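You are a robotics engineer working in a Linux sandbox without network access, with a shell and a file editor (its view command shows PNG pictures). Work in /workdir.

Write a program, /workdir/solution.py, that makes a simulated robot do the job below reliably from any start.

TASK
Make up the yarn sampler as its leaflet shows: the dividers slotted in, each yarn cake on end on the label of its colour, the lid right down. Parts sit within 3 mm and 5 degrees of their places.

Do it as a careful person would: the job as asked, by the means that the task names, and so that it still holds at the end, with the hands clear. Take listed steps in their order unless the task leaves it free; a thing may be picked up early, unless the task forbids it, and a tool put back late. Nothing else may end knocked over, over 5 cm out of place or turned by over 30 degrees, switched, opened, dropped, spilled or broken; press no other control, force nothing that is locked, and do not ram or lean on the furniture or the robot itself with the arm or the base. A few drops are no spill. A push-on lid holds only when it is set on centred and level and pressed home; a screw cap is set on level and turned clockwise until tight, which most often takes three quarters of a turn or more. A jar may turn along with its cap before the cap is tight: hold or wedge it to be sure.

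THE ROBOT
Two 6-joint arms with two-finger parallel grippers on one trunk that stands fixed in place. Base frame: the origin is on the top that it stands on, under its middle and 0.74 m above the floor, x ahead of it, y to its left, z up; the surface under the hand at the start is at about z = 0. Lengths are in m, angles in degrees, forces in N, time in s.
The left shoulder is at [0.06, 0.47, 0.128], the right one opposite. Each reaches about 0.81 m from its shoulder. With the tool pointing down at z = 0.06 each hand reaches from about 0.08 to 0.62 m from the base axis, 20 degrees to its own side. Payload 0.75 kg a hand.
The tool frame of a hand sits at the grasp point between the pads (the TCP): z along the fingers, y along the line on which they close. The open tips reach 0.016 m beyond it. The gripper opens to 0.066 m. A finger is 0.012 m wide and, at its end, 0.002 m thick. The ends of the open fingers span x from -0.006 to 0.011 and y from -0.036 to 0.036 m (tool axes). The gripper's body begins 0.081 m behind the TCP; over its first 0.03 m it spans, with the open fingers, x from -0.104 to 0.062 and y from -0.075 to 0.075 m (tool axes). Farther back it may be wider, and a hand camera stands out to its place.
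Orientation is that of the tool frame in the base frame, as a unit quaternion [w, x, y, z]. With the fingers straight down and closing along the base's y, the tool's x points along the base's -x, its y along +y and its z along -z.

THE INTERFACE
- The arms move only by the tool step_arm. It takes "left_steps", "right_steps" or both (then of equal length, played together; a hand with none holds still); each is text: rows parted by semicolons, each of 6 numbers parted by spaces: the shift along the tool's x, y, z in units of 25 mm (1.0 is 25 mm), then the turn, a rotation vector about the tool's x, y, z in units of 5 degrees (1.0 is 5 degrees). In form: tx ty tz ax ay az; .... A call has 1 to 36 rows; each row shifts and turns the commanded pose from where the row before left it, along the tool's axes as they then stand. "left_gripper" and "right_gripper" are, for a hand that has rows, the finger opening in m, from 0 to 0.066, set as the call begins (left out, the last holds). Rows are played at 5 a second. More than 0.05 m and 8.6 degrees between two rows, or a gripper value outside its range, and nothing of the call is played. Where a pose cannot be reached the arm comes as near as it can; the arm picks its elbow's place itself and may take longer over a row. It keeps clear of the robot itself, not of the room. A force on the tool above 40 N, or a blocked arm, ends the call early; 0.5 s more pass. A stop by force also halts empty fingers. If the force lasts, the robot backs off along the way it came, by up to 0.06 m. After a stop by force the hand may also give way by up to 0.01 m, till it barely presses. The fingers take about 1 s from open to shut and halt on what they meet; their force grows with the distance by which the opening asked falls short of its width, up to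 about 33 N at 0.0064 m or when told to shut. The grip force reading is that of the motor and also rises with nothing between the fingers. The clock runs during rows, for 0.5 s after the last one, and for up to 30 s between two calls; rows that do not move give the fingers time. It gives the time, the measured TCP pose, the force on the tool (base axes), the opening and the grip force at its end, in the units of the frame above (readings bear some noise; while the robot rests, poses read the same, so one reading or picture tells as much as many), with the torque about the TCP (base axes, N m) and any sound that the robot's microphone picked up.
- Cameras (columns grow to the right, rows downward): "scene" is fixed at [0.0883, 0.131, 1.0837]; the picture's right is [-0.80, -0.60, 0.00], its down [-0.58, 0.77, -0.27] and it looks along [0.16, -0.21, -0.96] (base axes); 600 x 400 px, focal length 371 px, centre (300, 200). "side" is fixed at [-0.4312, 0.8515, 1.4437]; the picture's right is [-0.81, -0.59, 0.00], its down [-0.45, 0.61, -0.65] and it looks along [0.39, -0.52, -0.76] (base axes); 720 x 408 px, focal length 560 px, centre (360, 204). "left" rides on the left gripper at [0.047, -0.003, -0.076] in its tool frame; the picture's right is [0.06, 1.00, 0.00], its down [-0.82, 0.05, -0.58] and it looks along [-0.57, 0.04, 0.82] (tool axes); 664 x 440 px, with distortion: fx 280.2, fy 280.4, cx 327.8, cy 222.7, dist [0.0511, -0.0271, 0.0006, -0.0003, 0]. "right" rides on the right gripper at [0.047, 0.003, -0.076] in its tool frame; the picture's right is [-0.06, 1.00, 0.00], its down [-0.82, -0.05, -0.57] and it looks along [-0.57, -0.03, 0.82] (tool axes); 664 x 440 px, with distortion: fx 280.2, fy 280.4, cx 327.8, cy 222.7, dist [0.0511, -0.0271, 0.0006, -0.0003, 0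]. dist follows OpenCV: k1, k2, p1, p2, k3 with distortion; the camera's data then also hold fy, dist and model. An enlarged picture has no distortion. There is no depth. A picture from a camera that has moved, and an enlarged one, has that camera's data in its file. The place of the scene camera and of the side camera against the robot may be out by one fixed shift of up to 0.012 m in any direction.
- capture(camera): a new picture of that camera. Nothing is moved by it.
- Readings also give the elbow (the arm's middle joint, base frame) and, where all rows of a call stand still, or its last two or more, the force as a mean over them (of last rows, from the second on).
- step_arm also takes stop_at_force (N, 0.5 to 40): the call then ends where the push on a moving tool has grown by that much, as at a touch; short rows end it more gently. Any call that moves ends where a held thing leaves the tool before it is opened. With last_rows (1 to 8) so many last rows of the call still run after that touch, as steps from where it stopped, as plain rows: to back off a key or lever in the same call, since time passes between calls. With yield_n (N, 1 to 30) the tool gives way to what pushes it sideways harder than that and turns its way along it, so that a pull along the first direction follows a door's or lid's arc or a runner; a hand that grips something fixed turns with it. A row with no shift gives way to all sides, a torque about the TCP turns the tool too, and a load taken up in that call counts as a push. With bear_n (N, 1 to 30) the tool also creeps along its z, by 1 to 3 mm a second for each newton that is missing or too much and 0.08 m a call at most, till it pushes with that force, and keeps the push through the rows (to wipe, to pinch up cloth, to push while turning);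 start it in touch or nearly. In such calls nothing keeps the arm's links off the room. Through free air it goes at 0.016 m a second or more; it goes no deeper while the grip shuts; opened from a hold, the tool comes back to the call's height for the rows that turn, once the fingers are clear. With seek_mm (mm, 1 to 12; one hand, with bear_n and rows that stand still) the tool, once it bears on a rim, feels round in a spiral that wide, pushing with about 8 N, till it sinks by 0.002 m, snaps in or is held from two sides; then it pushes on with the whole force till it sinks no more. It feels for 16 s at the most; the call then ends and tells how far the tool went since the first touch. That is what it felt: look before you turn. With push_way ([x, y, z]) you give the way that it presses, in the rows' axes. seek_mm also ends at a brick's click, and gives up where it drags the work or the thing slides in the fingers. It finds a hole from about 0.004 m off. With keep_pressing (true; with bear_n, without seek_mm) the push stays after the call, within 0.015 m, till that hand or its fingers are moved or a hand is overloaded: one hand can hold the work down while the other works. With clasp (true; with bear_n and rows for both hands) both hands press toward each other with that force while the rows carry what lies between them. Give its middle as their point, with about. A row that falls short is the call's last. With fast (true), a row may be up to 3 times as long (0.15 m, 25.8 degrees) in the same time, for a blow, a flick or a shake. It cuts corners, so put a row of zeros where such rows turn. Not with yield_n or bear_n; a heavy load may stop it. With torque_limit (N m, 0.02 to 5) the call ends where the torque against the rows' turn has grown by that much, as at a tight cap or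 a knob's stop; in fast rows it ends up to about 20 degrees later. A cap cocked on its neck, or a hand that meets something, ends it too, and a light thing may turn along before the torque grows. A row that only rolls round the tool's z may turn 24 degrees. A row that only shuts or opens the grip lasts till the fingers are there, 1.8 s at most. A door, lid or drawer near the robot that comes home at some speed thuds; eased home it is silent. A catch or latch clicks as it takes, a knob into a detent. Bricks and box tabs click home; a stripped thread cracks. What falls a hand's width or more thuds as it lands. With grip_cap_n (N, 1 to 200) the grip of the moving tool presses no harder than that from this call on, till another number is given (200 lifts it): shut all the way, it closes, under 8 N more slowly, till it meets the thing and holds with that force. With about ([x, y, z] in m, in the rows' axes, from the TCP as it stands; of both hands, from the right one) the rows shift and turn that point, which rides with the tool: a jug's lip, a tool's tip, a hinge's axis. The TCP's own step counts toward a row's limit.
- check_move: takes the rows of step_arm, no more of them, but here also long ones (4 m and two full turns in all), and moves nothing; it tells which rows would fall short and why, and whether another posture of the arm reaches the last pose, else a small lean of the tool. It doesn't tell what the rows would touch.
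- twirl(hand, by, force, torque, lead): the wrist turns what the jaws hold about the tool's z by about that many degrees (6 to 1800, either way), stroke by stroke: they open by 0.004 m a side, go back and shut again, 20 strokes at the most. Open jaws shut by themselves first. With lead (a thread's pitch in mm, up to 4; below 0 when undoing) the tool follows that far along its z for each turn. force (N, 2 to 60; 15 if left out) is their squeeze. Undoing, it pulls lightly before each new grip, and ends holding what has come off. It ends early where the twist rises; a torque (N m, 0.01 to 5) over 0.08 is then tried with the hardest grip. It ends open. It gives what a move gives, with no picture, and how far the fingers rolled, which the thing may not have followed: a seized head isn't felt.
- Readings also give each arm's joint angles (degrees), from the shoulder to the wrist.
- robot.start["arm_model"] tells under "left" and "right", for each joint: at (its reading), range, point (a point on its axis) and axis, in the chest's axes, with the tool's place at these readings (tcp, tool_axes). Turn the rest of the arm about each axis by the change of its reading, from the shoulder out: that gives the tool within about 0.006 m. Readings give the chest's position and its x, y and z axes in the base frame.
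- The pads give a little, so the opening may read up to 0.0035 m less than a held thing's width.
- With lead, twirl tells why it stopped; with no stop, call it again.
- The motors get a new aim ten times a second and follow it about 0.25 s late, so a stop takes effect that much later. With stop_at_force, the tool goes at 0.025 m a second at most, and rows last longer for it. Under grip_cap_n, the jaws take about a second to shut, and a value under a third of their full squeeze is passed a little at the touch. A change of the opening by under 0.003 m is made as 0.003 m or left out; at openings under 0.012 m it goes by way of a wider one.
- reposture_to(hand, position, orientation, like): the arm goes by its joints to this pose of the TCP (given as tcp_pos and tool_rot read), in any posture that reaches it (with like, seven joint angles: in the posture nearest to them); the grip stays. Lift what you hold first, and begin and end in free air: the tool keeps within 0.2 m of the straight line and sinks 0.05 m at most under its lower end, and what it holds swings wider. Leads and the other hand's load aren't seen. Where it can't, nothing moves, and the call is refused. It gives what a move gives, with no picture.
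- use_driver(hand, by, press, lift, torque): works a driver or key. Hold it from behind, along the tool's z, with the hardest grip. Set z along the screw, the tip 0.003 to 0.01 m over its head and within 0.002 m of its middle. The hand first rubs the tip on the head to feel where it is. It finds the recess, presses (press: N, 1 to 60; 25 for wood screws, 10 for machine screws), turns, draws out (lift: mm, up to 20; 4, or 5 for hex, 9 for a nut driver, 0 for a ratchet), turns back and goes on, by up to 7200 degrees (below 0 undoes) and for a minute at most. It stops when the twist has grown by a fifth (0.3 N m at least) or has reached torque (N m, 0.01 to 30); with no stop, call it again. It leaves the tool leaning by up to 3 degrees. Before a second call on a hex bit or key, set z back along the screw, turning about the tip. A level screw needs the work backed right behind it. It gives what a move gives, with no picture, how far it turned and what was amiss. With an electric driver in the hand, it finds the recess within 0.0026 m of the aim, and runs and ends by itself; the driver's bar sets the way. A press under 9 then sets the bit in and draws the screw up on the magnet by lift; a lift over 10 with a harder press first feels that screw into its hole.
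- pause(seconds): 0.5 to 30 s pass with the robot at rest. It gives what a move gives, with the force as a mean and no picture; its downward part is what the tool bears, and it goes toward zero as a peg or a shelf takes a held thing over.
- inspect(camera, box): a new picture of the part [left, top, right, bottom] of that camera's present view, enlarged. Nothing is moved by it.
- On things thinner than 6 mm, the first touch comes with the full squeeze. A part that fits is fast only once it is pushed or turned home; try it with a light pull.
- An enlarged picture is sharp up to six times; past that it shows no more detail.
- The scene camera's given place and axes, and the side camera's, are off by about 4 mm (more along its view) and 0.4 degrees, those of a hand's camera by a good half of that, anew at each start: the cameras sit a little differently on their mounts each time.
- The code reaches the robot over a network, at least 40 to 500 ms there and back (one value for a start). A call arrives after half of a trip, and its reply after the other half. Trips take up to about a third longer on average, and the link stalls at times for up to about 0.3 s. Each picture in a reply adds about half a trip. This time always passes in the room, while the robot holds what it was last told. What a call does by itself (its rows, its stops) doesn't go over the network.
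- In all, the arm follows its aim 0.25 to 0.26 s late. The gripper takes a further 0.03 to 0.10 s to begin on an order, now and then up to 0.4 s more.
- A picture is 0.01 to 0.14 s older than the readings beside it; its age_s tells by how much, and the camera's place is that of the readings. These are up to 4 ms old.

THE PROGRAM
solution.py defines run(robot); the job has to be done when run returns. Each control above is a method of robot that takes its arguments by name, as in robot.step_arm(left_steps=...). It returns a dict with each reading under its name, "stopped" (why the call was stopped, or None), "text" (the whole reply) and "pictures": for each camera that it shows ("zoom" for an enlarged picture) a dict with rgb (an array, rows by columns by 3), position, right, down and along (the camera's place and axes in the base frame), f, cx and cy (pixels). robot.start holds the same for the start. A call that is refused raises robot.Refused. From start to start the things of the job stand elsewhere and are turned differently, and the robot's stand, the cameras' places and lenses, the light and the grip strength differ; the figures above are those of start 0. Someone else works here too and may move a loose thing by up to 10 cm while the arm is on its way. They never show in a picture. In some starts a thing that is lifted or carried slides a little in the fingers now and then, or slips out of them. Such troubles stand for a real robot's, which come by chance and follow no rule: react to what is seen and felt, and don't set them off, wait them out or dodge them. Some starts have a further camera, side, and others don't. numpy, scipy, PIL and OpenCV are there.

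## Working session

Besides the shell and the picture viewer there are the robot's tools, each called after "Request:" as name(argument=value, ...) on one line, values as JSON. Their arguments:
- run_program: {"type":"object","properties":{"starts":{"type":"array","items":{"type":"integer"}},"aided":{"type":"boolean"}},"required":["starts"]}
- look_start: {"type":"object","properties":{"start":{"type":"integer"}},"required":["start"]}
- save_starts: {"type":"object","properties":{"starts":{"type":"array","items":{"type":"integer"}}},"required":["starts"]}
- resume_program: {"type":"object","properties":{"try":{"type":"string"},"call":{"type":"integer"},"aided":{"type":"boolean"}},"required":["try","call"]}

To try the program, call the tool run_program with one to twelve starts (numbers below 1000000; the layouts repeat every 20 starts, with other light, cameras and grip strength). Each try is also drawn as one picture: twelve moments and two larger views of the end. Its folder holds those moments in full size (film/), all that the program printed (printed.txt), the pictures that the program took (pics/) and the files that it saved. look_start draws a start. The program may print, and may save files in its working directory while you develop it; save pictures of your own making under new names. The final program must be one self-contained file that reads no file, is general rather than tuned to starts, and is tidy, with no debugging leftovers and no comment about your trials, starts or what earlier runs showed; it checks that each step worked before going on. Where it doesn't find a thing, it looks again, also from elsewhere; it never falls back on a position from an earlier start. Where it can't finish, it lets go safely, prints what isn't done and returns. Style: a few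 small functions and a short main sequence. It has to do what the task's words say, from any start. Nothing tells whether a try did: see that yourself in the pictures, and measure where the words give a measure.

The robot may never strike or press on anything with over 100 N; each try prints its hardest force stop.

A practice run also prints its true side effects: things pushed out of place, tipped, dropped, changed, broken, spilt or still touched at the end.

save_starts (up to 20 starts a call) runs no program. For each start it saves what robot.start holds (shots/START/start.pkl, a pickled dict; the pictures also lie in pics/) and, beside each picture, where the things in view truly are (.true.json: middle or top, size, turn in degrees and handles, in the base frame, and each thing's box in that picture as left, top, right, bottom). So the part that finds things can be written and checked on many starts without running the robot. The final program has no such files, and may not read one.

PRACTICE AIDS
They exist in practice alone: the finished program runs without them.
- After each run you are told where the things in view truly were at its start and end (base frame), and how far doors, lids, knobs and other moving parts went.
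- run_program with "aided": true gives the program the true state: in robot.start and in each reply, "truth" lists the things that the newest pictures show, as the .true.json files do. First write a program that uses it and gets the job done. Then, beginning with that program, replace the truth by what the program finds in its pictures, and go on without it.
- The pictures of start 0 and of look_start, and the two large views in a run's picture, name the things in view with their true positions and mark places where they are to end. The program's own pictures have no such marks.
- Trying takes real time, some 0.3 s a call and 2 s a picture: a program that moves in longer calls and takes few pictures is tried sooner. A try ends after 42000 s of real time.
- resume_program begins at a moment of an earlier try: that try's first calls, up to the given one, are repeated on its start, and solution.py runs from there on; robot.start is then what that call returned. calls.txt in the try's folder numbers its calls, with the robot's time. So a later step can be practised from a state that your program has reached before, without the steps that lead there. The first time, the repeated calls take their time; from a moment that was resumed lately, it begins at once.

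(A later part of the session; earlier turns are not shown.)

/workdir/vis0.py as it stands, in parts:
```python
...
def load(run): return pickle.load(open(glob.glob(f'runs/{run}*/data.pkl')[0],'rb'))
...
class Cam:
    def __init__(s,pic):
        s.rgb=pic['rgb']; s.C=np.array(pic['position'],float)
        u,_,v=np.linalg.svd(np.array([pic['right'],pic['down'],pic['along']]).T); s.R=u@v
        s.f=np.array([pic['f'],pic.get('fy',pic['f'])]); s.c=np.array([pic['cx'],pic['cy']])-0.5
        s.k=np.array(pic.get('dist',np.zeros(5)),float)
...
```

```bash
cd /workdir; df -h . | tail -1; mkdir -p src; cat > src/a_base.py <<'E'
"""Makes up the yarn sampler: pale dividers, dark dividers, nine cakes, lid.

All places are kept in the box's frame: the origin lies on the board under the box's middle, x points
to the row that the leaflet fills first. Poses are 4 x 4 matrices, lengths metres.
"""
import itertools

import cv2
import numpy as np
from scipy.spatial.transform import Rotation

# The kit's measures.
BOARD = 0.011
FLOOR = 0.006
LEDGE = 0.023
LIP = 0.0344
INSIDE = np.array([0.088, 0.094])
LIP_OUTSIDE = np.array([0.0902, 0.0962])
OUTSIDE = np.array([0.0965, 0.1025])
PITCH = np.array([0.060, 0.064])
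LABEL_RADIUS = 0.0209
DIVIDER_LENGTH = {"pale": 0.187, "dark": 0.175}
DIVIDER_HEIGHT = 0.032
DIVIDER_THICKNESS = 0.004
CAKE_RADIUS = 0.025
CAKE_HEIGHT = 0.044

# Each yarn's cell, in the leaflet's order, and its tint as (log red/green, log blue/green).
YARNS = {
    "red": ((1, 1), (1.25, 0.15)), "orange": ((1, 0), (0.66, -0.72)), "yellow": ((1, -1), (0.22, -1.22)),
    "green": ((0, 1), (-0.43, -0.60)), "teal": ((0, 0), (-0.98, 0.02)), "blue": ((0, -1), (-0.42, 0.52)),
    "purple": ((-1, 1), (0.49, 0.71)), "pink": ((-1, 0), (0.46, 0.12)), "cream": ((-1, -1), (0.06, -0.15)),
}

inv = np.linalg.inv
norm = np.linalg.norm


class Setback(Exception):
    """A step did not work out as it should."""


# ---------------------------------------------------------------- poses

def pose(position=(0, 0, 0), rotation=np.eye(3)):
    result = np.eye(4)
    result[:3, :3], result[:3, 3] = rotation, position
    return result


def shift(x=0.0, y=0.0, z=0.0):
    return pose((x, y, z))


def turn(axis, degrees):
    return pose(rotation=Rotation.from_euler(axis, degrees, degrees=True).as_matrix())


def from_step(step):
    """The pose of a shift and a rotation vector."""
    return pose(step[:3], cv2.Rodrigues(np.array(step[3:6], float))[0])


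def to_step(frame):
    return np.r_[frame[:3, 3], Rotation.from_matrix(frame[:3, :3]).as_rotvec()]


def from_axes(position, axes):
    u, _, v = np.linalg.svd(np.transpose(axes))
    return pose(position, u @ v)


def carry(frame, points):
    return np.asarray(points) @ frame[:3, :3].T + frame[:3, 3]


def heading(vector):
    return np.degrees(np.arctan2(vector[1], vector[0]))


def wrap(degrees, period=360.0):
    return (degrees + period / 2) % period - period / 2


def pointing_down(position, yaw, lean=0.0):
    """A tool pose: the camera faces along yaw and the fingertips lean that way."""
    return shift(*position) @ turn("z", yaw) @ turn("y", 180 - lean)


def spread(metres, degrees):
    """The covariance of a pose step."""
    return np.diag(np.r_[np.broadcast_to(metres, 3), np.radians(np.broadcast_to(degrees, 3))] ** 2)


E
cat > src/b_view.py <<'E'
# ---------------------------------------------------------------- pictures

class View:
    """A picture with its camera. `given` is the camera's reported pose, `pose` its pose in the box's frame."""

    def __init__(self, picture):
        self.rgb = np.ascontiguousarray(picture["rgb"])
        self.image = cv2.GaussianBlur(self.rgb.astype(np.float32), (0, 0), 0.7)
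        self.given = from_axes(picture["position"], [picture["right"], picture["down"], picture["along"]])
        self.pose = self.given
        self.focal = np.array([picture["f"], picture.get("fy", picture["f"])])
        self.centre = np.array([picture["cx"], picture["cy"]]) - 0.5
        self.lens = np.array(picture.get("dist", np.zeros(5)), float)
        self.size = np.array(self.rgb.shape[1::-1])

    def project(self, points):
        local = (np.asarray(points) - self.pose[:3, 3]) @ self.pose[:3, :3]
        x, y = np.moveaxis(local[..., :2] / np.maximum(local[..., 2:], 1e-3), -1, 0)
        k1, k2, p1, p2 = self.lens[:4]
        r2 = np.minimum(x * x + y * y, 2.4)
        gain = 1 + k1 * r2 + k2 * r2 * r2
        bent = [x * gain + 2 * p1 * x * y + p2 * (r2 + 2 * x * x), y * gain + p1 * (r2 + 2 * y * y) + 2 * p2 * x * y]
        return np.stack(bent, -1) * self.focal + self.centre

    def shows(self, pixels, margin=3):
        return np.all((pixels >= margin) & (pixels < self.size - margin), -1)

    def tint(self):
        """Log colour ratios for each pixel, with the camera's colour cast taken out."""
        logs = np.log(self.image + 4)
        ratios = logs[..., [0, 2]] - logs[..., [1]]
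        grey = (norm(ratios, axis=2) < 0.22) & (self.image.min(2) > 45) & (self.image.max(2) < 245)
        return ratios - (np.median(ratios[grey], 0) - (-0.05, 0.02) if grey.sum() > 3000 else 0)


def sample(image, pixels):
    """The image's values at an array of pixel positions; 0 outside of it."""
    flat = np.clip(pixels, -9, 9999).astype(np.float32).reshape(-1, 2)
    padded = np.resize(flat, (len(flat) // 1024 + 1, 1024, 2))
    values = cv2.remap(image, padded[..., 0], padded[..., 1], cv2.INTER_LINEAR)
    return values.reshape(-1, *image.shape[2:])[:len(flat)].reshape(*pixels.shape[:-1], *image.shape[2:])


# ---------------------------------------------------------------- shapes and their fit to pictures

def line(start, end, spacing=0.004):
    """Samples of a straight edge: rows of a point and the edge's direction."""
    start, along = np.array(start, float), np.subtract(end, start)
    count = max(2, int(norm(along) / spacing))
    return np.array([[*(start + along * (i + 0.5) / count), *(along / norm(along))] for i in range(count)])


def circle(middle, radius, count=32):
    angles = np.linspace(0, 2 * np.pi, count, endpoint=False)
    outward = np.c_[np.cos(angles), np.sin(angles), 0 * angles]
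    return np.c_[middle + radius * outward, np.cross((0, 0, 1), outward)]


def corners(half, z):
    return [(sx * half[0], sy * half[1], z) for sx, sy in ((1, 1), (-1, 1), (-1, -1), (1, -1))]


def rectangle(half, z):
    points = corners(half, z)
    return np.vstack([line(a, b) for a, b in zip(points, points[1:] + points[:1])])


def uprights(half, low, high):
    return np.vstack([line(a, b, 0.002) for a, b in zip(corners(half, low), corners(half, high))])


def block(low, high):
    """A solid that hides what lies behind it, as its middle's pose and its half sizes."""
    return shift(*np.add(low, high) / 2), np.abs(np.subtract(high, low)) / 2


def walls(inner, outer, low, high):
    along_x = [block((-outer[0], s * inner[1], low), (outer[0], s * outer[1], high)) for s in (1, -1)]
    along_y = [block((s * inner[0], -outer[1], low), (s * outer[0], outer[1], high)) for s in (1, -1)]
    return along_x + along_y


class Shape:
    """Edges that show in pictures and the solids that may hide them."""

    def __init__(self, edges=(), solids=()):
        self.edges, self.solids = np.vstack([np.zeros((0, 6)), *edges]), list(solids)

    def __add__(self, other):
        return Shape([self.edges, other.edges], self.solids + other.solids)

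    def at(self, frame):
        edges = np.c_[carry(frame, self.edges[:, :3]), self.edges[:, 3:] @ frame[:3, :3].T]
        return Shape([edges], [(frame @ middle, half) for middle, half in self.solids])


def hidden(points, eye, solids):
    """Which of the points have a solid between them and the eye."""
    result = np.zeros(len(points), bool)
    for middle, half in solids:
        starts, end = carry(inv(middle), points), carry(inv(middle), eye)
        rays = np.where(np.abs(end - starts) < 1e-9, 1e-9, end - starts)
        faces = np.array([(sign * (half - 0.0002) - starts) / rays for sign in (1, -1)])
        enter, leave = faces.min(0).max(1), faces.max(0).min(1)
        result |= (enter < leave) & (leave > 0) & (enter < 1)
    return result


def seen_edges(view, shape, frame, others):
    """The shape's points that the view may show, with their pixels and the edges' normals there."""
    placed = shape.at(frame)
    points, along = placed.edges[:, :3], placed.edges[:, 3:]
    pixels = view.project(points)
    tangents = view.project(points + 1e-4 * along) - pixels
    normals = tangents[:, ::-1] * (1, -1) / (norm(tangents, axis=1, keepdims=True) + 1e-12)
    keep = view.shows(pixels) & ~hidden(points, view.pose[:3, 3], placed.solids + list(others))
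    return shape.edges[keep, :3], pixels[keep], normals[keep]


def edge_profiles(view, pixels, normals, reach):
    """How sharply the colour changes across each edge sample, every half pixel out to reach."""
    offsets = np.arange(-np.ceil(reach) - 1, np.ceil(reach) + 1.1, 0.5)
    across = pixels[:, None] + offsets[:, None] * normals[:, None]
    tangents = (normals[:, ::-1] * (1, -1))[:, None]
    colours = sum(sample(view.image, across + k * tangents) for k in (-1, 0, 1)) / 3
    change = norm(colours[:, 2:] - colours[:, :-2], axis=2)
    clear = (colours.max(2) > 22) & view.shows(across, 1)
    clear = cv2.erode(clear.astype(np.uint8), np.ones((1, 7), np.uint8))[:, 1:-1] if len(clear) else clear[:, 1:-1]
    return offsets[1:-1], change * clear


def nearest_edges(view, pixels, normals, reach):
    """For each edge sample, how far off the likeliest edge lies in pixels, and whether there is one."""
    offsets, change = edge_profiles(view, pixels, normals, reach)
    before, here, after = change[:, :-2], change[:, 1:-1], change[:, 2:]
    peaks = (here >= before) & (here > after) & (here > 4) & (before > 0) & (after > 0)
    merit = peaks * here / (here + 15) * np.exp(-(offsets[1:-1] / reach) ** 2)
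    best = np.arange(len(pixels)), merit.argmax(1)
    fraction = (before - after)[best] / np.minimum((before - 2 * here + after)[best], -1e-6)
    return offsets[1:-1][best[1]] + 0.25 * fraction, peaks[best]


def edge_slopes(view, points, frame, normals):
    """How many pixels each edge sample moves across its edge for each part of a pose step."""
    moved = np.array([view.project(carry(frame @ from_step(step), points)) for step in 1e-5 * np.eye(6)])
    return ((moved - view.project(carry(frame, points))) * normals).sum(2).T / 1e-5


def fit(views, shape, expected, doubt, others=(), start=None, reaches=(4, 3, 2, 2, 1.5)):
    """Lays a shape on its edges in the views. Returns its pose, that pose's covariance and the share of
    its edges that were found."""
    frame = expected if start is None else start
    for reach in reaches:
        weight = inv(doubt)
        pull = weight @ to_step(inv(frame) @ expected)
        found = total = 0
        for view in views:
            points, pixels, normals = seen_edges(view, shape, frame, others)
            off, valid = nearest_edges(view, pixels, normals, reach)
            slopes = edge_slopes(view, points, frame, normals)
            trust = valid / (1 + (off / (0.35 * reach)) ** 2) ** 2 / 2
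            weight = weight + slopes.T @ (slopes * trust[:, None])
            pull = pull + slopes.T @ (off * trust)
            found += np.sum(valid & (np.abs(off) < 0.8))
            total += np.sum(valid | (sample(view.image, pixels).max(1) > 35))
        frame = frame @ from_step(np.linalg.solve(weight, pull))
    return frame, inv(weight), found / max(total, 30)


def tint_match(tint, wanted, tolerance=1.0):
    """From 0 to 1: how well each tint agrees with the wanted one."""
    width = tolerance * (0.07 + 0.2 * norm(wanted))
    return np.exp(-0.5 * np.sum((tint - wanted) ** 2, -1) / width ** 2).astype(np.float32)


def level_grid(middle, half, z, cell):
    xs, ys = (np.arange(m - h, m + h, cell) for m, h in zip(middle, half))
    return np.stack(np.meshgrid(xs, ys, [z], indexing="ij"), -1)[:, :, 0]


def disc_mean(values, radius):
    """The mean of a map over a disc round each of its cells."""
    reach = np.arange(-int(radius), int(radius) + 1)
    disc = (np.hypot(*np.meshgrid(reach, reach)) <= radius).astype(np.float32)
    return cv2.filter2D(values, -1, disc / disc.sum(), borderType=cv2.BORDER_CONSTANT)


def cell_of(yarn):
    return np.r_[PITCH * YARNS[yarn][0], FLOOR]


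def box_shape():
    labels = [circle(cell_of(yarn), LABEL_RADIUS) for yarn in YARNS]
    rims = [rectangle(INSIDE, LIP), rectangle(LIP_OUTSIDE, LIP), rectangle(OUTSIDE, LEDGE)]
    return Shape(labels + rims, walls(INSIDE, LIP_OUTSIDE, 0, LIP) + walls(INSIDE, OUTSIDE, 0, LEDGE))


def find_labels(view, middle, half, z, yaws):
    """Searches a level area for the nine labels. Returns the box's pose and how well it matches."""
    cell = 0.002
    grid = level_grid(middle, half, z + FLOOR, cell)
    tint = sample(view.tint(), view.project(grid))
    discs = {yarn: disc_mean(tint_match(tint, YARNS[yarn][1]), LABEL_RADIUS / cell) for yarn in YARNS if yarn != "cream"}
    best = (-1.0, None)
    for yaw in yaws:
        steps = {yarn: np.round(carry(turn("z", yaw), cell_of(yarn))[:2] / cell).astype(int) for yarn in discs}
        score = sum(np.roll(discs[yarn], -steps[yarn], (0, 1)) for yarn in discs) / len(discs)
        peak = np.unravel_index(score.argmax(), score.shape)
        if score[peak] > best[0]:
            best = (score[peak], shift(*grid[peak][:2], z) @ turn("z", yaw))
    return best[1], best[0]


E
cat > src/c_arm.py <<'E'
# ---------------------------------------------------------------- arms

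class Arm:
    """One arm. It learns from its camera where the tool truly is, and steers each joint through the
    play that friction leaves between command and reading."""

    JOINTS = [0, 1, 3, 4, 5, 6]

    def __init__(self, robot, side):
        self.robot, self.side = robot, side
        start = robot.start
        model = start["arm_model"][side]
        chest = from_axes(start["chest position"], start["chest axes"])
        self.home = np.radians(model["at"])[self.JOINTS]
        self.limits = np.radians(model["range"])[self.JOINTS]
        self.pivots = carry(chest, np.array(model["point"])[self.JOINTS])
        axes = np.array(model["axis"])[self.JOINTS] @ chest[:3, :3].T
        self.axes = axes / norm(axes, axis=1, keepdims=True)
        self.home_tool = chest @ from_axes(model["tcp"], model["tool_axes"])
        self.base = np.eye(4)
        self.offsets = np.zeros(6)
        self.doubt = np.zeros((18, 18))
        self.doubt[:6, :6] = np.diag(np.radians([2, 2, 2, 3, 3, 3]) ** 2)
        self.doubt[6:12, 6:12] = spread(0.0025, 0.3)
        self.doubt[12:, 12:] = spread((0.012, 0.012, 0.002), (0.05, 0.05, 0.6))
        self.joints = self.looked_from = self.home
        self.take(start)
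        self.aim = self.joints
        self.play = np.radians([0.8, 1.4, 1.0, 0.5, 0.4, 0.7])
        self.low = -self.play / 2
        self.mount = inv(self.reading) @ View(start["pictures"][side]).given

    def take(self, reply):
        self.reply = reply
        w, x, y, z = reply[self.side + "_tool_rot"]
        self.reading = pose(reply[self.side + "_tcp_pos"], Rotation.from_quat([x, y, z, w]).as_matrix())
        self.joints = self.solve(self.reading, np.radians(reply[self.side + "_joint angles"])[self.JOINTS])
        self.width = reply[self.side + "_gripper_width"]

    def chain(self, joints):
        """The tool's pose in the robot's frame, and each joint's screw axis there."""
        frame, screws = np.eye(4), []
        for pivot, axis, angle in zip(self.pivots, self.axes, joints - self.home):
            screws.append((carry(frame, pivot), frame[:3, :3] @ axis))
            rotation = cv2.Rodrigues(axis * angle)[0]
            frame = frame @ pose(pivot - rotation @ pivot, rotation)
        pivots, axes = np.transpose(screws, (1, 0, 2))
        return frame @ self.home_tool, np.c_[np.cross(pivots, axes), axes].T

    def solve(self, target, joints):
        for _ in range(40):
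            tool, screws = self.chain(joints)
            step = np.linalg.solve(screws.T @ screws + 1e-6 * np.eye(6), screws.T @ to_step(target @ inv(tool)))
            joints = joints + step / max(1.0, np.abs(step).max() / 0.2)
            if np.abs(step).max() < 1e-5:
                break
        return joints

    def tool_at(self, joints):
        return self.base @ self.chain(joints + self.offsets)[0]

    @property
    def tool(self):
        """The tool's true pose in the box's frame."""
        return self.tool_at(self.joints)

    def joints_for(self, tool):
        target = inv(self.base) @ tool
        seeds = [np.r_[waist, 0.3, 1.4, 0, 1.4, roll] for waist in (0, 0.9) for roll in (-2, 0, 2)]
        seed = min(seeds, key=lambda joints: norm(to_step(inv(self.chain(joints)[0]) @ target)))
        joints = self.solve(target, seed) - self.offsets
        return np.r_[joints[:5], wrap(joints[5], 2 * np.pi)]

    def reaches(self, tool, elbow=32):
        joints = self.joints_for(tool)
        inside = np.all((joints > self.limits[:, 0] + 0.1) & (joints < self.limits[:, 1] - 0.1))
        return inside and joints[2] > np.radians(elbow) and norm(to_step(inv(self.tool_at(joints)) @ tool)) < 1e-3

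    def outward(self, point):
        """The heading from the shoulder to a point."""
        return heading(np.asarray(point)[:2] - carry(self.base, self.pivots[0])[:2])

    def send(self, aims, **options):
        frames = [self.chain(aim)[0] for aim in [self.aim, *aims]]
        steps = [to_step(inv(a) @ b) / np.repeat([0.025, np.radians(5)], 3) for a, b in zip(frames, frames[1:])]
        options[self.side + "_steps"] = ";".join(" ".join("%.6f" % value for value in step) for step in steps)
        self.take(self.robot.step_arm(**options))
        self.aim = aims[-1]
        if self.reply["stopped"]:
            self.aim = self.joints - self.low - self.play / 2
            raise Setback("the %s arm was stopped: %s" % (self.side, self.reply["stopped"]))

    def follow(self, path, free=True):
        """Leads the joints along a path, each command ahead of its joint by that joint's play."""
        aims, aim, previous = [], self.aim, self.joints
        for joints in path:
            moving = np.abs(joints - previous) > np.radians(0.015)
            lag = np.where(joints > previous, self.low, self.low + self.play)
            if not aims:
                aims.append(np.where(moving, aim + 0.7 * (previous - lag - aim), aim))
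            aim = np.where(moving, joints - lag, aim)
            previous = np.where(moving, joints, previous)
            aims.append(aim)
        before, first = self.joints, np.array([self.joints, *path])[-3:][0]
        for k in range(0, len(aims), 36):
            self.send(aims[k:k + 36])
        if free:
            self.learn_play(np.where(np.sign(self.joints - before) == np.sign(path[-1] - first), self.joints - before, 0))

    def learn_play(self, moved):
        """A joint that has just moved rests at an end of its play."""
        lag = self.joints - self.aim
        low = np.clip(self.low, lag - self.play, lag)
        self.low = np.where(moved > np.radians(0.12), lag, np.where(moved < -np.radians(0.12), lag - self.play, low))

    def line_to(self, tool, pace):
        """Joint angles along a straight line to the pose, eased in and out."""
        start, goal, here = self.joints, self.joints_for(tool), self.tool
        step = to_step(inv(here) @ tool)
        count = int(np.ceil(1.5 * max(norm(step[:3]) / pace, np.abs(goal - start).max() / 0.11, 0.5)))
        path, joints = [], start + self.offsets
        for part in np.arange(1, count + 1) / count:
            part = part * part * (3 - 2 * part)
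            position = here[:3, 3] + part * (tool[:3, 3] - here[:3, 3])
            rotation = self.tool_at(start + part * (goal - start))[:3, :3]
            joints = self.solve(inv(self.base) @ pose(position, rotation), joints)
            path.append(joints - self.offsets)
        return path

    def move(self, tool, pace=0.028, free=True):
        self.follow(self.line_to(tool, pace), free)

    def settle(self, tool, tolerance=0.0005, tries=8):
        """Moves to the pose and corrects until the readings agree with it."""
        self.move(tool, 0.01)
        goal = self.joints_for(tool)
        for _ in range(tries):
            miss = to_step(inv(tool) @ self.tool)
            if norm(miss[:3]) < tolerance and norm(miss[3:]) < 8 * tolerance:
                break
            short = goal - self.joints
            self.follow([self.joints + np.where(np.abs(short) > np.radians(0.03), 0.8 * short, 0)])

    def grip(self, width, **options):
        self.send([self.aim] * 3, **{self.side + "_gripper": width}, **options)

    def picture(self, box=None):
        """A new view from the hand's camera, placed by what the arm has learned so far."""
        reply = self.robot.inspect(camera=self.side, box=box) if box else self.robot.capture(camera=self.side)
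        view = View(reply["pictures"]["zoom" if box else self.side])
        view.pose = self.tool @ self.mount
        return view

    def locate(self, view, shape, others=(), start=None, reaches=(4, 3, 2, 2, 1.5)):
        """Fits the box in a view of this hand and corrects the arm's model by it. Returns the share of
        edges found."""
        travel = np.abs(self.joints - self.looked_from)
        self.looked_from = self.joints
        self.doubt[:6, :6] += np.diag((np.radians(0.05) + 0.004 * travel) ** 2)
        slopes = np.hstack([adjoint(self.base) @ self.chain(self.joints + self.offsets)[1], adjoint(view.pose), np.eye(6)])
        before = slopes @ self.doubt @ slopes.T
        frame, after, share = fit([view], shape, np.eye(4), before, others, start, reaches)
        if share > 0.3:
            gain = self.doubt @ slopes.T @ inv(before)
            change = gain @ to_step(inv(frame))
            self.doubt -= gain @ (before - after) @ gain.T
            self.offsets = self.offsets + change[:6]
            self.mount = self.mount @ from_step(change[6:12])
            self.base = from_step(change[12:]) @ self.base
            view.pose = inv(frame) @ view.pose
        return share


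def adjoint(frame):
    """Turns a small step in a frame's own axes into the same step about the origin."""
    rotation, result = frame[:3, :3], np.zeros((6, 6))
    result[:3, :3] = result[3:, 3:] = rotation
    result[:3, 3:] = np.cross(frame[:3, 3], rotation.T).T
    return result


E
cat > t1.py <<'E'
exec(open('src/a_base.py').read()+open('src/b_view.py').read())
import pickle,time
np.set_printoptions(suppress=True,precision=2,linewidth=200)
for s in range(20):
    st=pickle.load(open(f'shots/{s}/start.pkl','rb')); v=View(st['pictures']['scene']); t=time.time()
    B,sc=find_labels(v,(0.35,0),(0.3,0.5),BOARD,np.arange(0,360,3))
    F,cov,sh=fit([v],box_shape(),B,spread((0.01,0.01,0.01),(1,1,3)),reaches=(3,2,2,1.5,1.5))
    print(s,'%.2f'%sc,to_step(B)*[1e3,1e3,1e3,57,57,57],to_step(F)*[1e3,1e3,1e3,57,57,57],'%.2f %.1fs'%(sh,time.time()-t))
E
python3 t1.py
```

```text
/dev/vda        252G  1.5G   80G   2% /
0 0.34 [ 336.  -322.    11.    -0.    -0.  -134.3] [ 334.83 -319.34   17.35   -0.04   -0.83 -134.57] 0.28 0.2s
1 0.36 [ 324.  -300.    11.    -0.    -0.  -134.3] [ 323.01 -300.37   11.22   -0.14    0.06 -134.25] 0.28 0.2s
2 0.41 [340. -42.  11.   0.   0.   0.] [339.4  -41.83  11.45   0.12  -1.03   0.16] 0.89 0.2s
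3 0.36 [ 334.  -300.    11.    -0.    -0.  -134.3] [ 332.79 -299.04   14.07    0.08   -0.25 -134.61] 0.25 0.2s
4 0.39 [328. -54.  11.   0.   0.   0.] [329.11 -54.2    7.82   0.11  -0.59   0.13] 0.87 0.2s
5 0.35 [ 332.  -300.    11.    -0.    -0.  -134.3] [ 332.1  -299.7     9.86    0.02    0.04 -133.94] 0.20 0.2s
6 0.37 [336. -52.  11.   0.   0.   0.] [334.96 -52.26  11.93  -0.01  -0.89  -0.23] 0.74 0.2s
7 0.36 [ 340.  -320.    11.    -0.    -0.  -134.3] [ 340.08 -321.26    8.68    0.01    0.12 -134.79] 0.22 0.2s
8 0.35 [ 326.  -290.    11.    -0.    -0.  -134.3] [ 325.43 -289.67   13.69   -0.02   -0.27 -134.13] 0.23 0.2s
9 0.35 [ 330.  -320.    11.    -0.    -0.  -134.3] [ 328.94 -319.96   11.68    0.      0.09 -134.39] 0.22 0.2s
10 0.35 [ 316.  -310.    11.    -0.    -0.  -134.3] [ 315.82 -310.36   11.18    0.09   -0.37 -134.41] 0.23 0.2s
11 0.34 [324. -60.  11.   0.   0.   0.] [323.94 -59.85   9.47   0.08  -0.51   0.09] 0.86 0.2s
12 0.35 [ 332.  -300.    11.    -0.    -0.  -134.3] [ 331.45 -299.25   13.64   -0.14    0.22 -134.47] 0.22 0.2s
13 0.36 [350. -42.  11.   0.   0.   0.] [352.04 -41.07   4.58   0.03  -0.7    0.31] 0.81 0.2s
14 0.36 [ 348.  -312.    11.    -0.    -0.  -134.3] [ 348.13 -311.31   12.51    0.26   -0.12 -133.9 ] 0.24 0.2s
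15 0.34 [ 316.  -292.    11.    -0.    -0.  -134.3] [ 315.79 -292.3     8.59    0.47    0.02 -133.9 ] 0.30 0.2s
16 0.40 [342. -46.  11.   0.   0.   0.] [344.01 -45.89   4.18  -0.09  -0.83  -0.01] 0.83 0.2s
17 0.36 [ 328.  -314.    11.    -0.    -0.  -134.3] [ 327.49 -313.19   12.53    0.15   -0.16 -134.34] 0.26 0.2s
18 0.37 [332. -38.  11.   0.   0.   0.] [331.48 -37.5   11.5   -0.22  -0.81   0.09] 0.83 0.2s
19 0.36 [ 340.  -292.    11.    -0.    -0.  -134.3] [ 338.42 -290.79   15.66   -0.1    -0.18 -134.35] 0.24 0.2s
```

```bash
cd /workdir; cat > t1.py <<'E'
exec(open('src/a_base.py').read()+open('src/b_view.py').read())
import pickle,time,json
np.set_printoptions(suppress=True,precision=2,linewidth=200)
L={y:[] for y in YARNS};C={y:[] for y in YARNS}
def med(v,t,c,r0,r1): return np.median(sample(t,v.project(np.vstack([circle(c,r)[:,:3] for r in np.linspace(r0,r1,4)]))),0)
TRUE=shift(0.335,-0.044,0.011); O={}
for s in range(20):
    st=pickle.load(open(f'shots/{s}/start.pkl','rb')); v=View(st['pictures']['scene'])
    if st['left_tcp_pos'][1]<0.3: continue
    B,sc=find_labels(v,(0.335,-0.044),(0.12,0.12),BOARD,[0])
    F,cov,sh=fit([v],box_shape(),B,spread((0.01,0.01,0.002),(.1,.1,3)),reaches=(3,2,2,1.5,1.5))
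    v.pose=inv(F)@v.pose; t=v.tint()
    T=[t for t in json.load(open(f'shots/{s}/pics/000_scene.true.json'))['things'] if t['name']=='sample cake']
    for y,tt in zip(YARNS,T):
        L[y].append(med(v,t,cell_of(y),0.01,0.017)); C[y].append(med(v,t,carry(inv(TRUE),tt['centre'])+[0,0,0.01],0.003,0.016))
    for n,p in dict(floor=(0.03,0.032,FLOOR),board=(0,0.14,0),table=(-0.25,0,-0.011),paletop=(-0.137,0.112,0.032),dark=(0.138,0.112,0.02)).items(): O.setdefault(n,[]).append(med(v,t,np.array(p),0,0.001))
for y in YARNS: print(y,'label',np.median(L[y],0),np.std(L[y],0),'cake',np.median(C[y],0),np.std(C[y],0))
for n in O: print(n,np.median(O[n],0),np.std(O[n],0))
from vis0 import load
D=load('004'); S=D['shots']; g,xs=pickle.load(open('ba.pkl','rb'))
from vis0 import Cam
for i in (8,10,20,34,35):
    v=View(S[i]['pic']); c=Cam(S[i]['pic']).moved(xs[i]); v.pose=inv(shift(0.335,-0.044,0.008))@pose(c.C,c.R); t=v.tint()
    print(i,*[med(v,t,cell_of(y),0.01,0.017) for y in YARNS])
E
python3 t1.py
```

```text
red label [0.74 0.03] [0.05 0.01] cake [1.26 0.13] [0.03 0.01]
orange label [ 0.48 -0.48] [0.02 0.03] cake [ 0.62 -0.7 ] [0.03 0.01]
yellow label [ 0.18 -0.8 ] [0.01 0.03] cake [ 0.21 -1.17] [0.01 0.01]
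green label [-0.26 -0.38] [0.02 0.02] cake [-0.43 -0.55] [0.02 0.02]
teal label [-0.57  0.06] [0.05 0.01] cake [-1.06  0.08] [0.02 0.  ]
blue label [-0.24  0.36] [0.02 0.02] cake [-0.44  0.57] [0.01 0.02]
purple label [0.3 0.5] [0.01 0.02] cake [0.43 0.75] [0.11 0.19]
pink label [0.36 0.13] [0.02 0.01] cake [0.47 0.18] [0.03 0.01]
cream label [ 0.03 -0.09] [0.01 0.01] cake [ 0.04 -0.1 ] [0.01 0.01]
floor [ 0.13 -0.21] [0.02 0.01]
board [-0.09  0.08] [0.01 0.01]
table [-0.06  0.02] [0.   0.01]
paletop [ 0.02 -0.1 ] [0.02 0.01]
dark [ 0.35 -0.21] [0.07 0.06]
8 [0.96 0.08] [ 0.52 -0.54] [ 0.18 -0.91] [-0.31 -0.4 ] [-0.77  0.07] [-0.35  0.44] [0.29 0.53] [0.37 0.13] [ 0.03 -0.1 ]
10 [1.01 0.07] [ 0.53 -0.61] [ 0.19 -0.98] [ 0.11 -0.13] [-0.78  0.06] [-0.15  0.3 ] [0.28 0.49] [0.33 0.12] [ 0.02 -0.11]
20 [0.85 0.07] [ 0.41 -0.37] [0. 0.] [-0.26 -0.33] [-0.63  0.06] [0. 0.] [0.2  0.39] [0.2  0.11] [0. 0.]
34 [0.52 0.02] [ 0.56 -0.67] [ 0.2 -1.1] [-0.22 -0.45] [-0.98  0.06] [-0.41  0.48] [0.31 0.48] [0.41 0.13] [ 0.04 -0.11]
35 [0.77 0.08] [ 0.56 -0.54] [ 0.18 -1.04] [-0.35 -0.42] [-0.98  0.09] [-0.44  0.51] [0.35 0.63] [0.39 0.15] [ 0.02 -0.09]
```

```bash
cd /workdir; python3 - <<'E'
import re
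s=open('src/a_base.py').read()
a=s.index('YARNS = {'); b=s.index('}\n',a)
s=s[:a]+'''YARNS = {
    "red": ((1, 1), (1.26, 0.13)), "orange": ((1, 0), (0.62, -0.70)), "yellow": ((1, -1), (0.21, -1.17)),
    "green": ((0, 1), (-0.43, -0.55)), "teal": ((0, 0), (-1.06, 0.08)), "blue": ((0, -1), (-0.44, 0.57)),
    "purple": ((-1, 1), (0.43, 0.75)), "pink": ((-1, 0), (0.47, 0.18)), "cream": ((-1, -1), (0.04, -0.10)),
'''+s[b:]
open('src/a_base.py','w').write(s)
s=open('src/b_view.py').read()
a=s.index('    discs = {yarn'); b=s.index('    best = (-1.0')
s=s[:a]+'''    matches = {yarn: tint_match(tint, 0.72 * np.array(YARNS[yarn][1]), 1.2) for yarn in YARNS if yarn != "cream"}
    discs = {yarn: np.log(0.02 + disc_mean(match, LABEL_RADIUS / cell)) for yarn, match in matches.items()}
'''+s[b:]
s=s.replace("best = (-1.0, None)","best = (-np.inf, None)").replace("return best[1], best[0]","return best[1], np.exp(best[0])")
open('src/b_view.py','w').write(s)
E
cat > t1.py <<'E'
exec(open('src/a_base.py').read()+open('src/b_view.py').read())
import pickle,time
np.set_printoptions(suppress=True,precision=1,linewidth=200)
for s in range(20):
    st=pickle.load(open(f'shots/{s}/start.pkl','rb')); v=View(st['pictures']['scene']); t=time.time()
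    B,sc=find_labels(v,(0.35,0),(0.3,0.5),BOARD,np.arange(0,360,3))
    print(s,'%.2f'%sc,to_step(B)[[0,1,5]]*[1e3,1e3,57],end=' | ')
E
python3 t1.py
cat > src/dev.py <<'E'
# ---- development harness
import pickle, time, zlib
np.set_printoptions(suppress=True, precision=2, linewidth=200)
def fmt(T): return np.r_[T[:3,3]*1e3, np.degrees(to_step(T)[3:])]
NOTES=[]
def note(tag, **data):
    for k,v in data.items():
        if isinstance(v,View): data[k]=pack(v)
        if isinstance(v,list) and v and isinstance(v[0],View): data[k]=[pack(x) for x in v]
    NOTES.append(dict(tag=tag, call=SPY.calls if SPY else 0, truth=SPY.truth if SPY else None, **data))
def pack(v):
    d={k:x for k,x in v.__dict__.items() if k in ('given','pose','focal','centre','lens','size')}; d['png']=cv2.imencode('.png',v.rgb)[1]; d['_view']=1
    return d
SPY=None
class Spy:
    def __init__(s, robot):
        global SPY
        s._r=robot; s.start=robot.start; s.Refused=robot.Refused; s.calls=0; s.truth=robot.start.get('truth'); s.log=[]; SPY=s
    def __getattr__(s, name):
        def call(**kw):
            r=getattr(s._r,name)(**kw); s.calls+=1
            if r.get('truth'): s.truth=r['truth']
            s.log.append((name,kw,{k:v for k,v in r.items() if k not in('pictures','text','truth')}))
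            if r.get('stopped'): print('   !! stopped', s.calls, r['stopped'])
            if 'sound' in r.get('text',''): print('   !! sound', s.calls, [l for l in r['text'].split('\n') if 'sound' in l])
            return r
        return call
def dev_run(body, robot):
    spy=Spy(robot)
    try: body(spy)
    finally:
        pickle.dump(dict(notes=NOTES, log=spy.log, start={k:v for k,v in robot.start.items() if k!='pictures'}), open('notes.pkl','wb'))
E
cat > src/x1.py <<'E'
def body(robot):
    arms={s:Arm(robot,s) for s in ('left','right')}
    v=View(robot.start['pictures']['scene'])
    B,sc=find_labels(v,(0.35,0),(0.3,0.5),BOARD,np.arange(0,360,3))
    B,cov,sh=fit([v],box_shape(),B,spread((0.01,0.01,0.0005),(.02,.02,3)),reaches=(3,2,2,1.5,1.5))
    print('box',fmt(B),sc,sh)
    for a in arms.values():
        a.base=inv(B); a.park=a.tool
        r=robot.reposture_to(hand=a.side,position=a.reply[a.side+'_tcp_pos'],orientation=a.reply[a.side+'_tool_rot'],like=a.reply[a.side+'_joint angles'])
        a.take(r); print('reposture',r['time_s'],np.degrees(a.joints-a.aim))
    for a in (arms['left'],arms['right']):
        out=a.outward((0,0)); back=carry(turn('z',out),(-1,0,0))
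        for k,(d,z,yaw,lean) in enumerate([(0.08,0.17,0,0),(0.05,0.11,80,0),(0.05,0.11,-80,0),(0.05,0.10,0,20),(0.05,0.08,0,-10)]):
            T=pointing_down(back*d+(0,0,z),out+yaw,lean); print('reach',a.reaches(T))
            a.move(T); a.send([a.aim]); v=a.picture(); p0=v.pose
            start=None
            if k==0:
                start,sc=find_labels(v,(0,0),(0.16,0.16),0,np.arange(-10,10.1,1)); print(fmt(start),sc)
                sh=a.locate(v,box_shape(),start=start,reaches=(8,6,6,4,4,3,2,1.5,1.5))
            else: sh=a.locate(v,box_shape(),reaches=(8,6,6,4,4,3,2,1.5,1.5))
            print(a.side,k,'share %.2f'%sh,'innov',fmt(inv(p0)@v.pose),'miss',fmt(inv(T)@a.tool),'\n   off',np.degrees(a.offsets),'mount',a.mount[:3,3]*1e3,np.sqrt(np.diag(a.doubt))[6:9]*1e3,'lag',np.degrees(a.joints-a.aim))
            note('cal',view=v)
        rng=np.random.default_rng(0); T0=pointing_down(back*0.03+(0,0,0.08),out,5)
        for k in range(8):
            T=shift(*rng.normal(0,0.002 if k%2 else 0.008,3))@T0; T0=T; n=robot.calls
            q=a.joints; a.move(T,0.01); m0=fmt(inv(T)@a.tool); dq=np.degrees(a.joints_for(T)-q); e=np.degrees(a.joints-a.joints_for(T))
            a.settle(T); m1=fmt(inv(T)@a.tool); n=robot.calls-n
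            v=a.picture(); p0=v.pose; sh=a.locate(v,box_shape())
            print('settle',n,'dq',dq,'e',e,'first',m0[:3],'then',m1,'innov',fmt(inv(p0)@v.pose)[:3])
        if a.side=='left': a.move(a.park)
    R,L=arms['right'],arms['left']
    W=inv(shift(0.335,-0.044,0.011))
    d=carry(W,(0.198,-0.156,0.027))
    R.move(pointing_down(d+(0,0,0.07),90)); R.grip(0.03); note('pick',view=R.picture())
    R.settle(pointing_down(d+(0,0,0.04),90)); note('pick',view=R.picture())
    R.settle(pointing_down(d+(0,0,0.014),90)); note('pick',view=R.picture())
    R.grip(0.0); print('width',R.width,R.reply['right_gripper_force']); note('pick',view=R.picture())
    R.move(pointing_down(d+(0,0,0.07),90),0.01); note('pick',view=R.picture())
    R.move(pointing_down((0.03,0,0.085),90)); R.settle(pointing_down((0.03,0,0.075),90))
    v=R.picture(); print(R.locate(v,box_shape())); note('own',view=v,tool=R.tool)
    note('own',view=R.picture([166,0,498,220]),tool=R.tool); note('own',view=R.picture([166,150,498,370]),tool=R.tool)
    T=pointing_down((0,0,0),-35,40); T=shift(*(np.array((-0.19,0.15,0.17))-(T@L.mount)[:3,3]))@T; print(L.reaches(T))
    L.move(T); L.send([L.aim]); v=L.picture(); p0=v.pose; print(L.locate(v,box_shape(),reaches=(8,6,4,3,2,1.5)),fmt(inv(p0)@v.pose)); note('obs',view=v,tool=R.tool)
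    note('obs',view=L.picture([150,0,514,241]),tool=R.tool)
    note('scene',view=View(robot.capture(camera='scene')['pictures']['scene']))
def run(robot): dev_run(body,robot)
E
cat src/a_base.py src/b_view.py src/c_arm.py src/dev.py src/x1.py > solution.py
```

```text
0 0.16 [ 346.  -334.  -134.3] | 1 0.24 [318. -44.  -6.] | 2 0.75 [340. -42.   0.] | 3 0.43 [328. -38.   0.] | 4 0.76 [328. -54.   0.] | 5 0.46 [330. -40.   0.] | 6 0.63 [336. -52.   0.] | 7 0.68 [336. -54.   0.] | 8 0.33 [326. -34.   0.] | 9 0.31 [324. -54.   0.] | 10 0.70 [314. -48.   0.] | 11 0.74 [324. -60.   0.] | 12 0.70 [330. -38.   0.] | 13 0.72 [350. -40.   0.] | 14 0.72 [342. -48.   0.] | 15 0.71 [318. -32.   0.] | 16 0.78 [342. -46.   0.] | 17 0.71 [322. -52.   0.] | 18 0.77 [332. -38.   0.] | 19 0.66 [336. -30.   0.] | 
```

Request:
run_program(starts=[19], aided=true)

```text
start 19: the program ran to its end; ended at 365 s after 250 calls; force stops 0; side effects: ys long1 is still touched; picture: runs/005_start19/film.png
truly, at the start (base frame, m): pale divider middle [0.198, 0.068, 0.027], turned -90.0 degrees; dark divider middle [0.475, 0.068, 0.027], turned -90.0 degrees; pale divider middle [0.198, -0.156, 0.027], turned -90.0 degrees; dark divider middle [0.475, -0.156, 0.027], turned -90.0 degrees; sample cake middle [0.333, -0.383, 0.033], turned -90.0 degrees; sample cake middle [0.415, -0.219, 0.033], turned -50.0 degrees; sample cake middle [0.251, -0.301, 0.033], turned -10.0 degrees; sample cake middle [0.415, -0.383, 0.033], turned 30.0 degrees; sample cake middle [0.251, -0.219, 0.033], turned 70.0 degrees; sample cake middle [0.333, -0.219, 0.033], turned 110.0 degrees; sample cake middle [0.415, -0.301, 0.033], turned 150.0 degrees; sample cake middle [0.251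, -0.383, 0.033], turned -170.0 degrees; sample cake middle [0.333, -0.301, 0.033], turned -130.0 degrees; sampler lid middle [0.335, 0.221, 0.041], turned -90.0 degrees; yellow baby jumper middle [0.622, 0.741, 0.029], its own corners (two of the hem, then the upper outer ends) [[0.58, 0.812, 0.006], [0.688, 0.631, 0.009], [0.673, 0.771, 0.008], [0.665, 0.769, 0.005]], the middle of its top edge [0.659, 0.798, 0.019], 21% lying open; finishing basket middle [0.625, 0.725, 0.04], turned -90.0 degrees
truly, at the end (base frame, m): pale divider middle [0.198, 0.068, 0.027], turned -90.0 degrees; dark divider middle [0.475, 0.068, 0.027], turned -90.0 degrees; pale divider middle [0.363, -0.045, 0.068], turned -91.0 degrees; dark divider middle [0.475, -0.156, 0.027], turned -90.0 degrees; sample cake middle [0.333, -0.383, 0.033], turned -90.0 degrees; sample cake middle [0.415, -0.219, 0.033], turned -50.0 degrees; sample cake middle [0.251, -0.301, 0.033], turned -10.0 degrees; sample cake middle [0.415, -0.383, 0.033], turned 30.0 degrees; sample cake middle [0.251, -0.219, 0.033], turned 70.0 degrees; sample cake middle [0.333, -0.219, 0.033], turned 110.0 degrees; sample cake middle [0.415, -0.301, 0.033], turned 150.0 degrees; sample cake middle [0.251, -0.383, 0.033], turned -170.0 degrees; sample cake middle [0.333, -0.301, 0.033], turned -130.0 degrees; sampler lid middle [0.335, 0.221, 0.041], turned -90.0 degrees; sampler box middle [0.335, -0.044, 0.028], turned -90.0 degrees; sampler board middle [0.34, -0.044, 0.011], turned -90.0 degrees
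0.36 -0.37 -0.01  0.08] 
   off [ 1.13  0.53 -0.29 -2.51 -0.69  0.48] mount [ 44.99   4.53 -76.22] [0.69 1.44 2.11] lag [ 0.46  0.69 -0.18 -0.19  0.25  0.53]
reach True
right 2 share 0.91 innov [-0.56  0.75  0.41  0.2   0.02 -0.01] miss [ 1.13 -2.89 -1.87 -0.08  0.08 -0.18] 
   off [ 0.95  0.61 -0.38 -2.4  -0.7   0.19] mount [ 44.52   4.35 -76.37] [0.37 1.28 1.84] lag [-0.27  1.45  0.37 -0.08  0.32 -0.28]
reach True
right 3 share 0.92 innov [-0.22 -0.29 -0.02 -0.03 -0.14 -0.01] miss [-1.85 -2.37 -0.37  0.34 -0.18  0.31] 
   off [ 0.62  0.51 -0.19 -2.39 -0.8  -0.08] mount [ 44.59   4.3  -76.44] [0.36 0.92 1.2 ] lag [ 0.35  1.58  0.02 -0.3   0.37  0.63]
reach True
right 4 share 0.96 innov [ 0.11  0.22 -0.34  0.05  0.01 -0.07] miss [-1.2   0.13  0.87  0.19  0.07 -0.06] 
   off [ 0.7   0.32  0.02 -2.37 -0.77 -0.05] mount [ 44.59   4.37 -76.36] [0.35 0.73 0.99] lag [-0.33  0.48  0.81  0.02 -0.11  0.06]
settle 10 dq [ -0.35  -7.04   9.91   0.51 -17.93  -0.38] e [ 0.13 -0.1   0.29  0.19 -0.16 -0.21] first [0.86 1.73 0.61] then [-0.14  0.54 -1.94  0.03 -0.12 -0.11] innov [-0.37  0.22  0.38]
settle 10 dq [-0.14 -0.04  0.35  0.1  -0.18 -0.07] e [-0.24  0.19 -0.2   0.54  0.26 -0.57] first [ 0.06 -0.22  0.56] then [-0.44  0.52 -0.16 -0.12  0.02  0.1 ] innov [ 0.47  0.06 -0.24]
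settle 10 dq [-0.61  2.56 -2.93 -0.12  0.34 -0.63] e [-0.   -0.01 -0.47 -0.11  0.28 -0.08] first [-1.52 -0.45 -2.33] then [ 0.39  1.45  0.24 -0.05  0.1   0.23] innov [ 0.02 -0.07  0.17]
settle 10 dq [ 0.01 -0.5   0.72 -0.07 -0.34 -0.2 ] e [ 0.   -0.02 -0.39 -0.13  0.13 -0.24] first [-1.64 -0.48 -2.05] then [-1.36  1.04  0.68 -0.1   0.13 -0.53] innov [ 0.07  0.13 -0.04]
settle 10 dq [ 1.71 -1.96  5.1  -0.26 -3.27  2.35] e [-0.1  -0.11 -0.05 -0.07  0.06  0.02] first [-0.24 -1.05 -1.16] then [ 0.61  0.78 -1.17 -0.38  0.03  0.37] innov [-0.44  0.01 -0.14]
settle 10 dq [ 0.21 -0.06  0.5  -0.43 -0.49 -0.05] e [ 0.07 -0.03  0.08  0.05 -0.18 -0.33] first [-0.23  0.69  0.14] then [ 1.26 -0.45 -2.46 -0.23  0.27  0.33] innov [ 0.08  0.11 -0.11]
settle 10 dq [ 0.35  1.95 -2.43 -0.29  0.23  0.14] e [ 0.03  0.28 -0.27  0.09  0.18  0.08] first [-0.42  0.54  1.03] then [ 0.12 -1.1   0.71  0.38 -0.2  -0.11] innov [ 0.2  -0.23  0.12]
settle 4 dq [-0.43  0.08 -0.5   0.44  0.57 -0.47] e [-0.02 -0.15  0.22  0.36 -0.08  0.11] first [ 0.7   0.97 -0.2 ] then [-0.21  0.27  0.34 -0.03 -0.1  -0.  ] innov [-0.19 -0.17 -0.03]
width 0.0032 25.0
0.7954545454545454
True
0.7570370370370371 [ 2.33 -1.16  0.93  0.2  -0.34 -0.2 ]
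```

```bash
cd /workdir; head -28 runs/005_start19/printed.txt | cut -c1-190; cat > off.py <<'E'
# offline helpers
import glob,sys
exec(''.join(open(f).read() for f in sorted(glob.glob('src/[a-g]_*.py'))))
exec(open('src/dev.py').read())
def unpack(d):
    if isinstance(d,list): return [unpack(x) for x in d]
    if not (isinstance(d,dict) and d.get('_view')): return d
    v=View.__new__(View); v.__dict__.update(d); v.rgb=cv2.imdecode(d['png'],1); v.image=cv2.GaussianBlur(v.rgb.astype(np.float32),(0,0),0.7); return v
def loadrun(r):
    D=pickle.load(open(sorted(glob.glob(f'runs/{r}*/notes.pkl'))[-1],'rb'))
    return D
def notes(r,*tags):
    return [{k:unpack(v) for k,v in n.items()} for n in loadrun(r)['notes'] if not tags or n['tag'] in tags]
def draw(v,shapes=(),sc=1,text='',gain=1):
    im=cv2.resize(np.clip(255*(v.rgb/255.)**(1/gain),0,255).astype(np.uint8),None,fx=sc,fy=sc,interpolation=cv2.INTER_CUBIC if sc>1 else cv2.INTER_AREA).copy()
    for k,(sh,fr,oth) in enumerate(shapes):
        _,px,_=seen_edges(v,sh,fr,oth)
        for p in (px+0.5)*sc-0.5: cv2.circle(im,(int(p[0]*16),int(p[1]*16)),14,[(0,255,0),(255,0,255),(0,255,255),(255,255,0)][k%4],-1,cv2.LINE_AA,4)
    cv2.putText(im,text,(4,16),0,0.5,(255,0,255),1); return im
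def show(ims,n,out='v/a.png'):
    h=max(i.shape[0] for i in ims);w=max(i.shape[1] for i in ims)
    M=np.zeros((h*((len(ims)+n-1)//n),w*n,3),np.uint8)
    for k,i in enumerate(ims): M[(k//n)*h:(k//n)*h+i.shape[0],(k%n)*w:(k%n)*w+i.shape[1]]=i
    cv2.imwrite(out,M[...,::-1])
E
python3 -c "
exec(open('off.py').read())
N=notes('005','pick','own','obs')
show([draw(n['view'],sc=0.85,text=n['tag']) for n in N[1:]],3)"
```

```text
box [335.86 -30.8   10.93   0.    -0.     0.08] 0.66184604 0.8224852071005917
reposture 1.2 [ 0.02  0.24  0.16 -0.   -0.17  0.02]
reposture 2.3 [ 0.03  0.15  0.19 -0.08  0.02  0.01]
reach True
[  8. -24.   0.   0.   0.   3.] 0.792259
left 0 share 0.58 innov [ 13.56 -11.04 -10.64   1.91  -1.46   2.54] miss [19.94  9.97 10.53 -0.35  3.7   2.96] 
   off [-0.31 -0.53  0.64 -0.16  1.81 -3.07] mount [ 46.68  -2.08 -76.61] [2.48 2.44 2.47] lag [-0.24  0.29  1.2  -0.04 -0.13  0.44]
reach True
left 1 share 0.39 innov [-2.12  1.95  1.74  0.56  0.33  0.13] miss [-1.09 -2.55  1.91  0.24  0.78 -0.09] 
   off [-0.61 -0.15  0.13  0.29  2.03 -3.26] mount [ 46.83  -3.99 -76.72] [0.95 1.45 2.12] lag [-0.22  0.62  0.78 -0.12  0.01 -0.28]
reach True
left 2 share 0.41 innov [ 1.14  0.83  0.86  0.13 -0.24  0.09] miss [-0.07 -2.05 -0.05  0.31  0.47  0.42] 
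   off [-0.74 -0.41  0.44  0.2   2.04 -3.6 ] mount [ 46.54  -3.26 -75.97] [0.47 1.35 1.97] lag [-0.12  1.63  0.58  0.05 -0.05  0.32]
reach True
left 3 share 0.40 innov [ 0.02  0.94  0.4   0.08  0.13 -0.19] miss [-1.57  2.35 -1.09  0.23  0.13 -0.72] 
   off [-0.78 -0.18 -0.09  0.24  2.4  -3.43] mount [ 46.45  -3.27 -75.59] [0.46 1.05 1.49] lag [ 0.31  1.8   0.17 -0.01  0.26 -0.47]
reach True
left 4 share 0.48 innov [ 0.44  0.46  0.93  0.04 -0.11  0.03] miss [-0.26 -2.7   1.11 -0.12 -0.14  0.21] 
   off [-0.79 -0.22  0.2   0.31  2.15 -3.49] mount [ 46.37  -3.24 -76.06] [0.43 0.97 1.41] lag [-0.1   0.02  1.89 -0.14 -0.63  0.46]
settle 10 dq [ -0.31  -9.54  15.9   -0.16 -21.22  -0.09] e [-0.31  0.94 -1.18 -0.39  0.75 -0.24] first [-1.31  4.31  2.95] then [ 0.57 -2.52 -0.19 -0.02  0.26  0.4 ] innov [ 0.14 -0.24  0.72
settle 10 dq [-0.23  0.13 -0.37  0.05  0.06  0.14] e [-0.61  0.04 -0.68  0.57  0.44 -0.04] first [-1.4   3.88 -3.14] then [-0.86  2.25 -1.21 -0.4  -0.56 -0.23] innov [-0.05  0.15  0.33]
settle 10 dq [-1.29 -0.    1.32  0.55 -0.76 -1.57] e [-0.07  0.12 -0.11  0.07  0.1   0.18] first [0.03 0.42 0.57] then [ 1.    0.06  2.69 -0.13  0.24 -0.16] innov [-0.24  0.1   0.03]
settle 10 dq [ 0.24 -0.16 -0.23  0.09  0.14  0.07] e [ 0.06  0.01 -0.78  0.32  0.61 -0.  ] first [-1.35 -1.61 -3.87] then [ 1.66 -1.33  0.73 -0.06  0.34 -0.09] innov [-0.08 -0.49  0.33]
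settle 10 dq [ 1.7  -1.41  4.16 -0.13 -3.23  1.62] e [ 0.22  0.14 -0.22 -0.32  0.03 -0.1 ] first [-0.69 -1.    0.21] then [ 2.29  2.8   2.19 -0.    0.42 -0.39] innov [-0.01 -0.02  0.73]
settle 10 dq [ 0.49  0.01 -0.53 -0.02  0.1   0.15] e [ 0.24 -0.05 -0.74 -0.14  0.46 -0.01] first [-1.93 -1.89 -4.28] then [-1.2   1.82 -6.34  0.07 -0.47 -0.34] innov [-0.  0.  0.]
settle 10 dq [-0.52 -0.86  2.93 -0.02 -1.61 -0.85] e [-0.02  0.24 -0.08 -0.12 -0.35 -0.05] first [-1.2   0.52  1.83] then [ 0.96 -0.35  1.57 -0.05  0.32  0.17] innov [ 0.24  0.3  -0.52]
settle 10 dq [-0.22  0.49 -1.17  0.05  0.4  -0.13] e [-0.14 -0.18 -0.11  0.16  0.03  0.23] first [-0.75  0.75 -2.23] then [-1.7   3.81 -0.72 -0.32 -0.37 -0.24] innov [ 0.17  0.18 -0.01]
reach True
```

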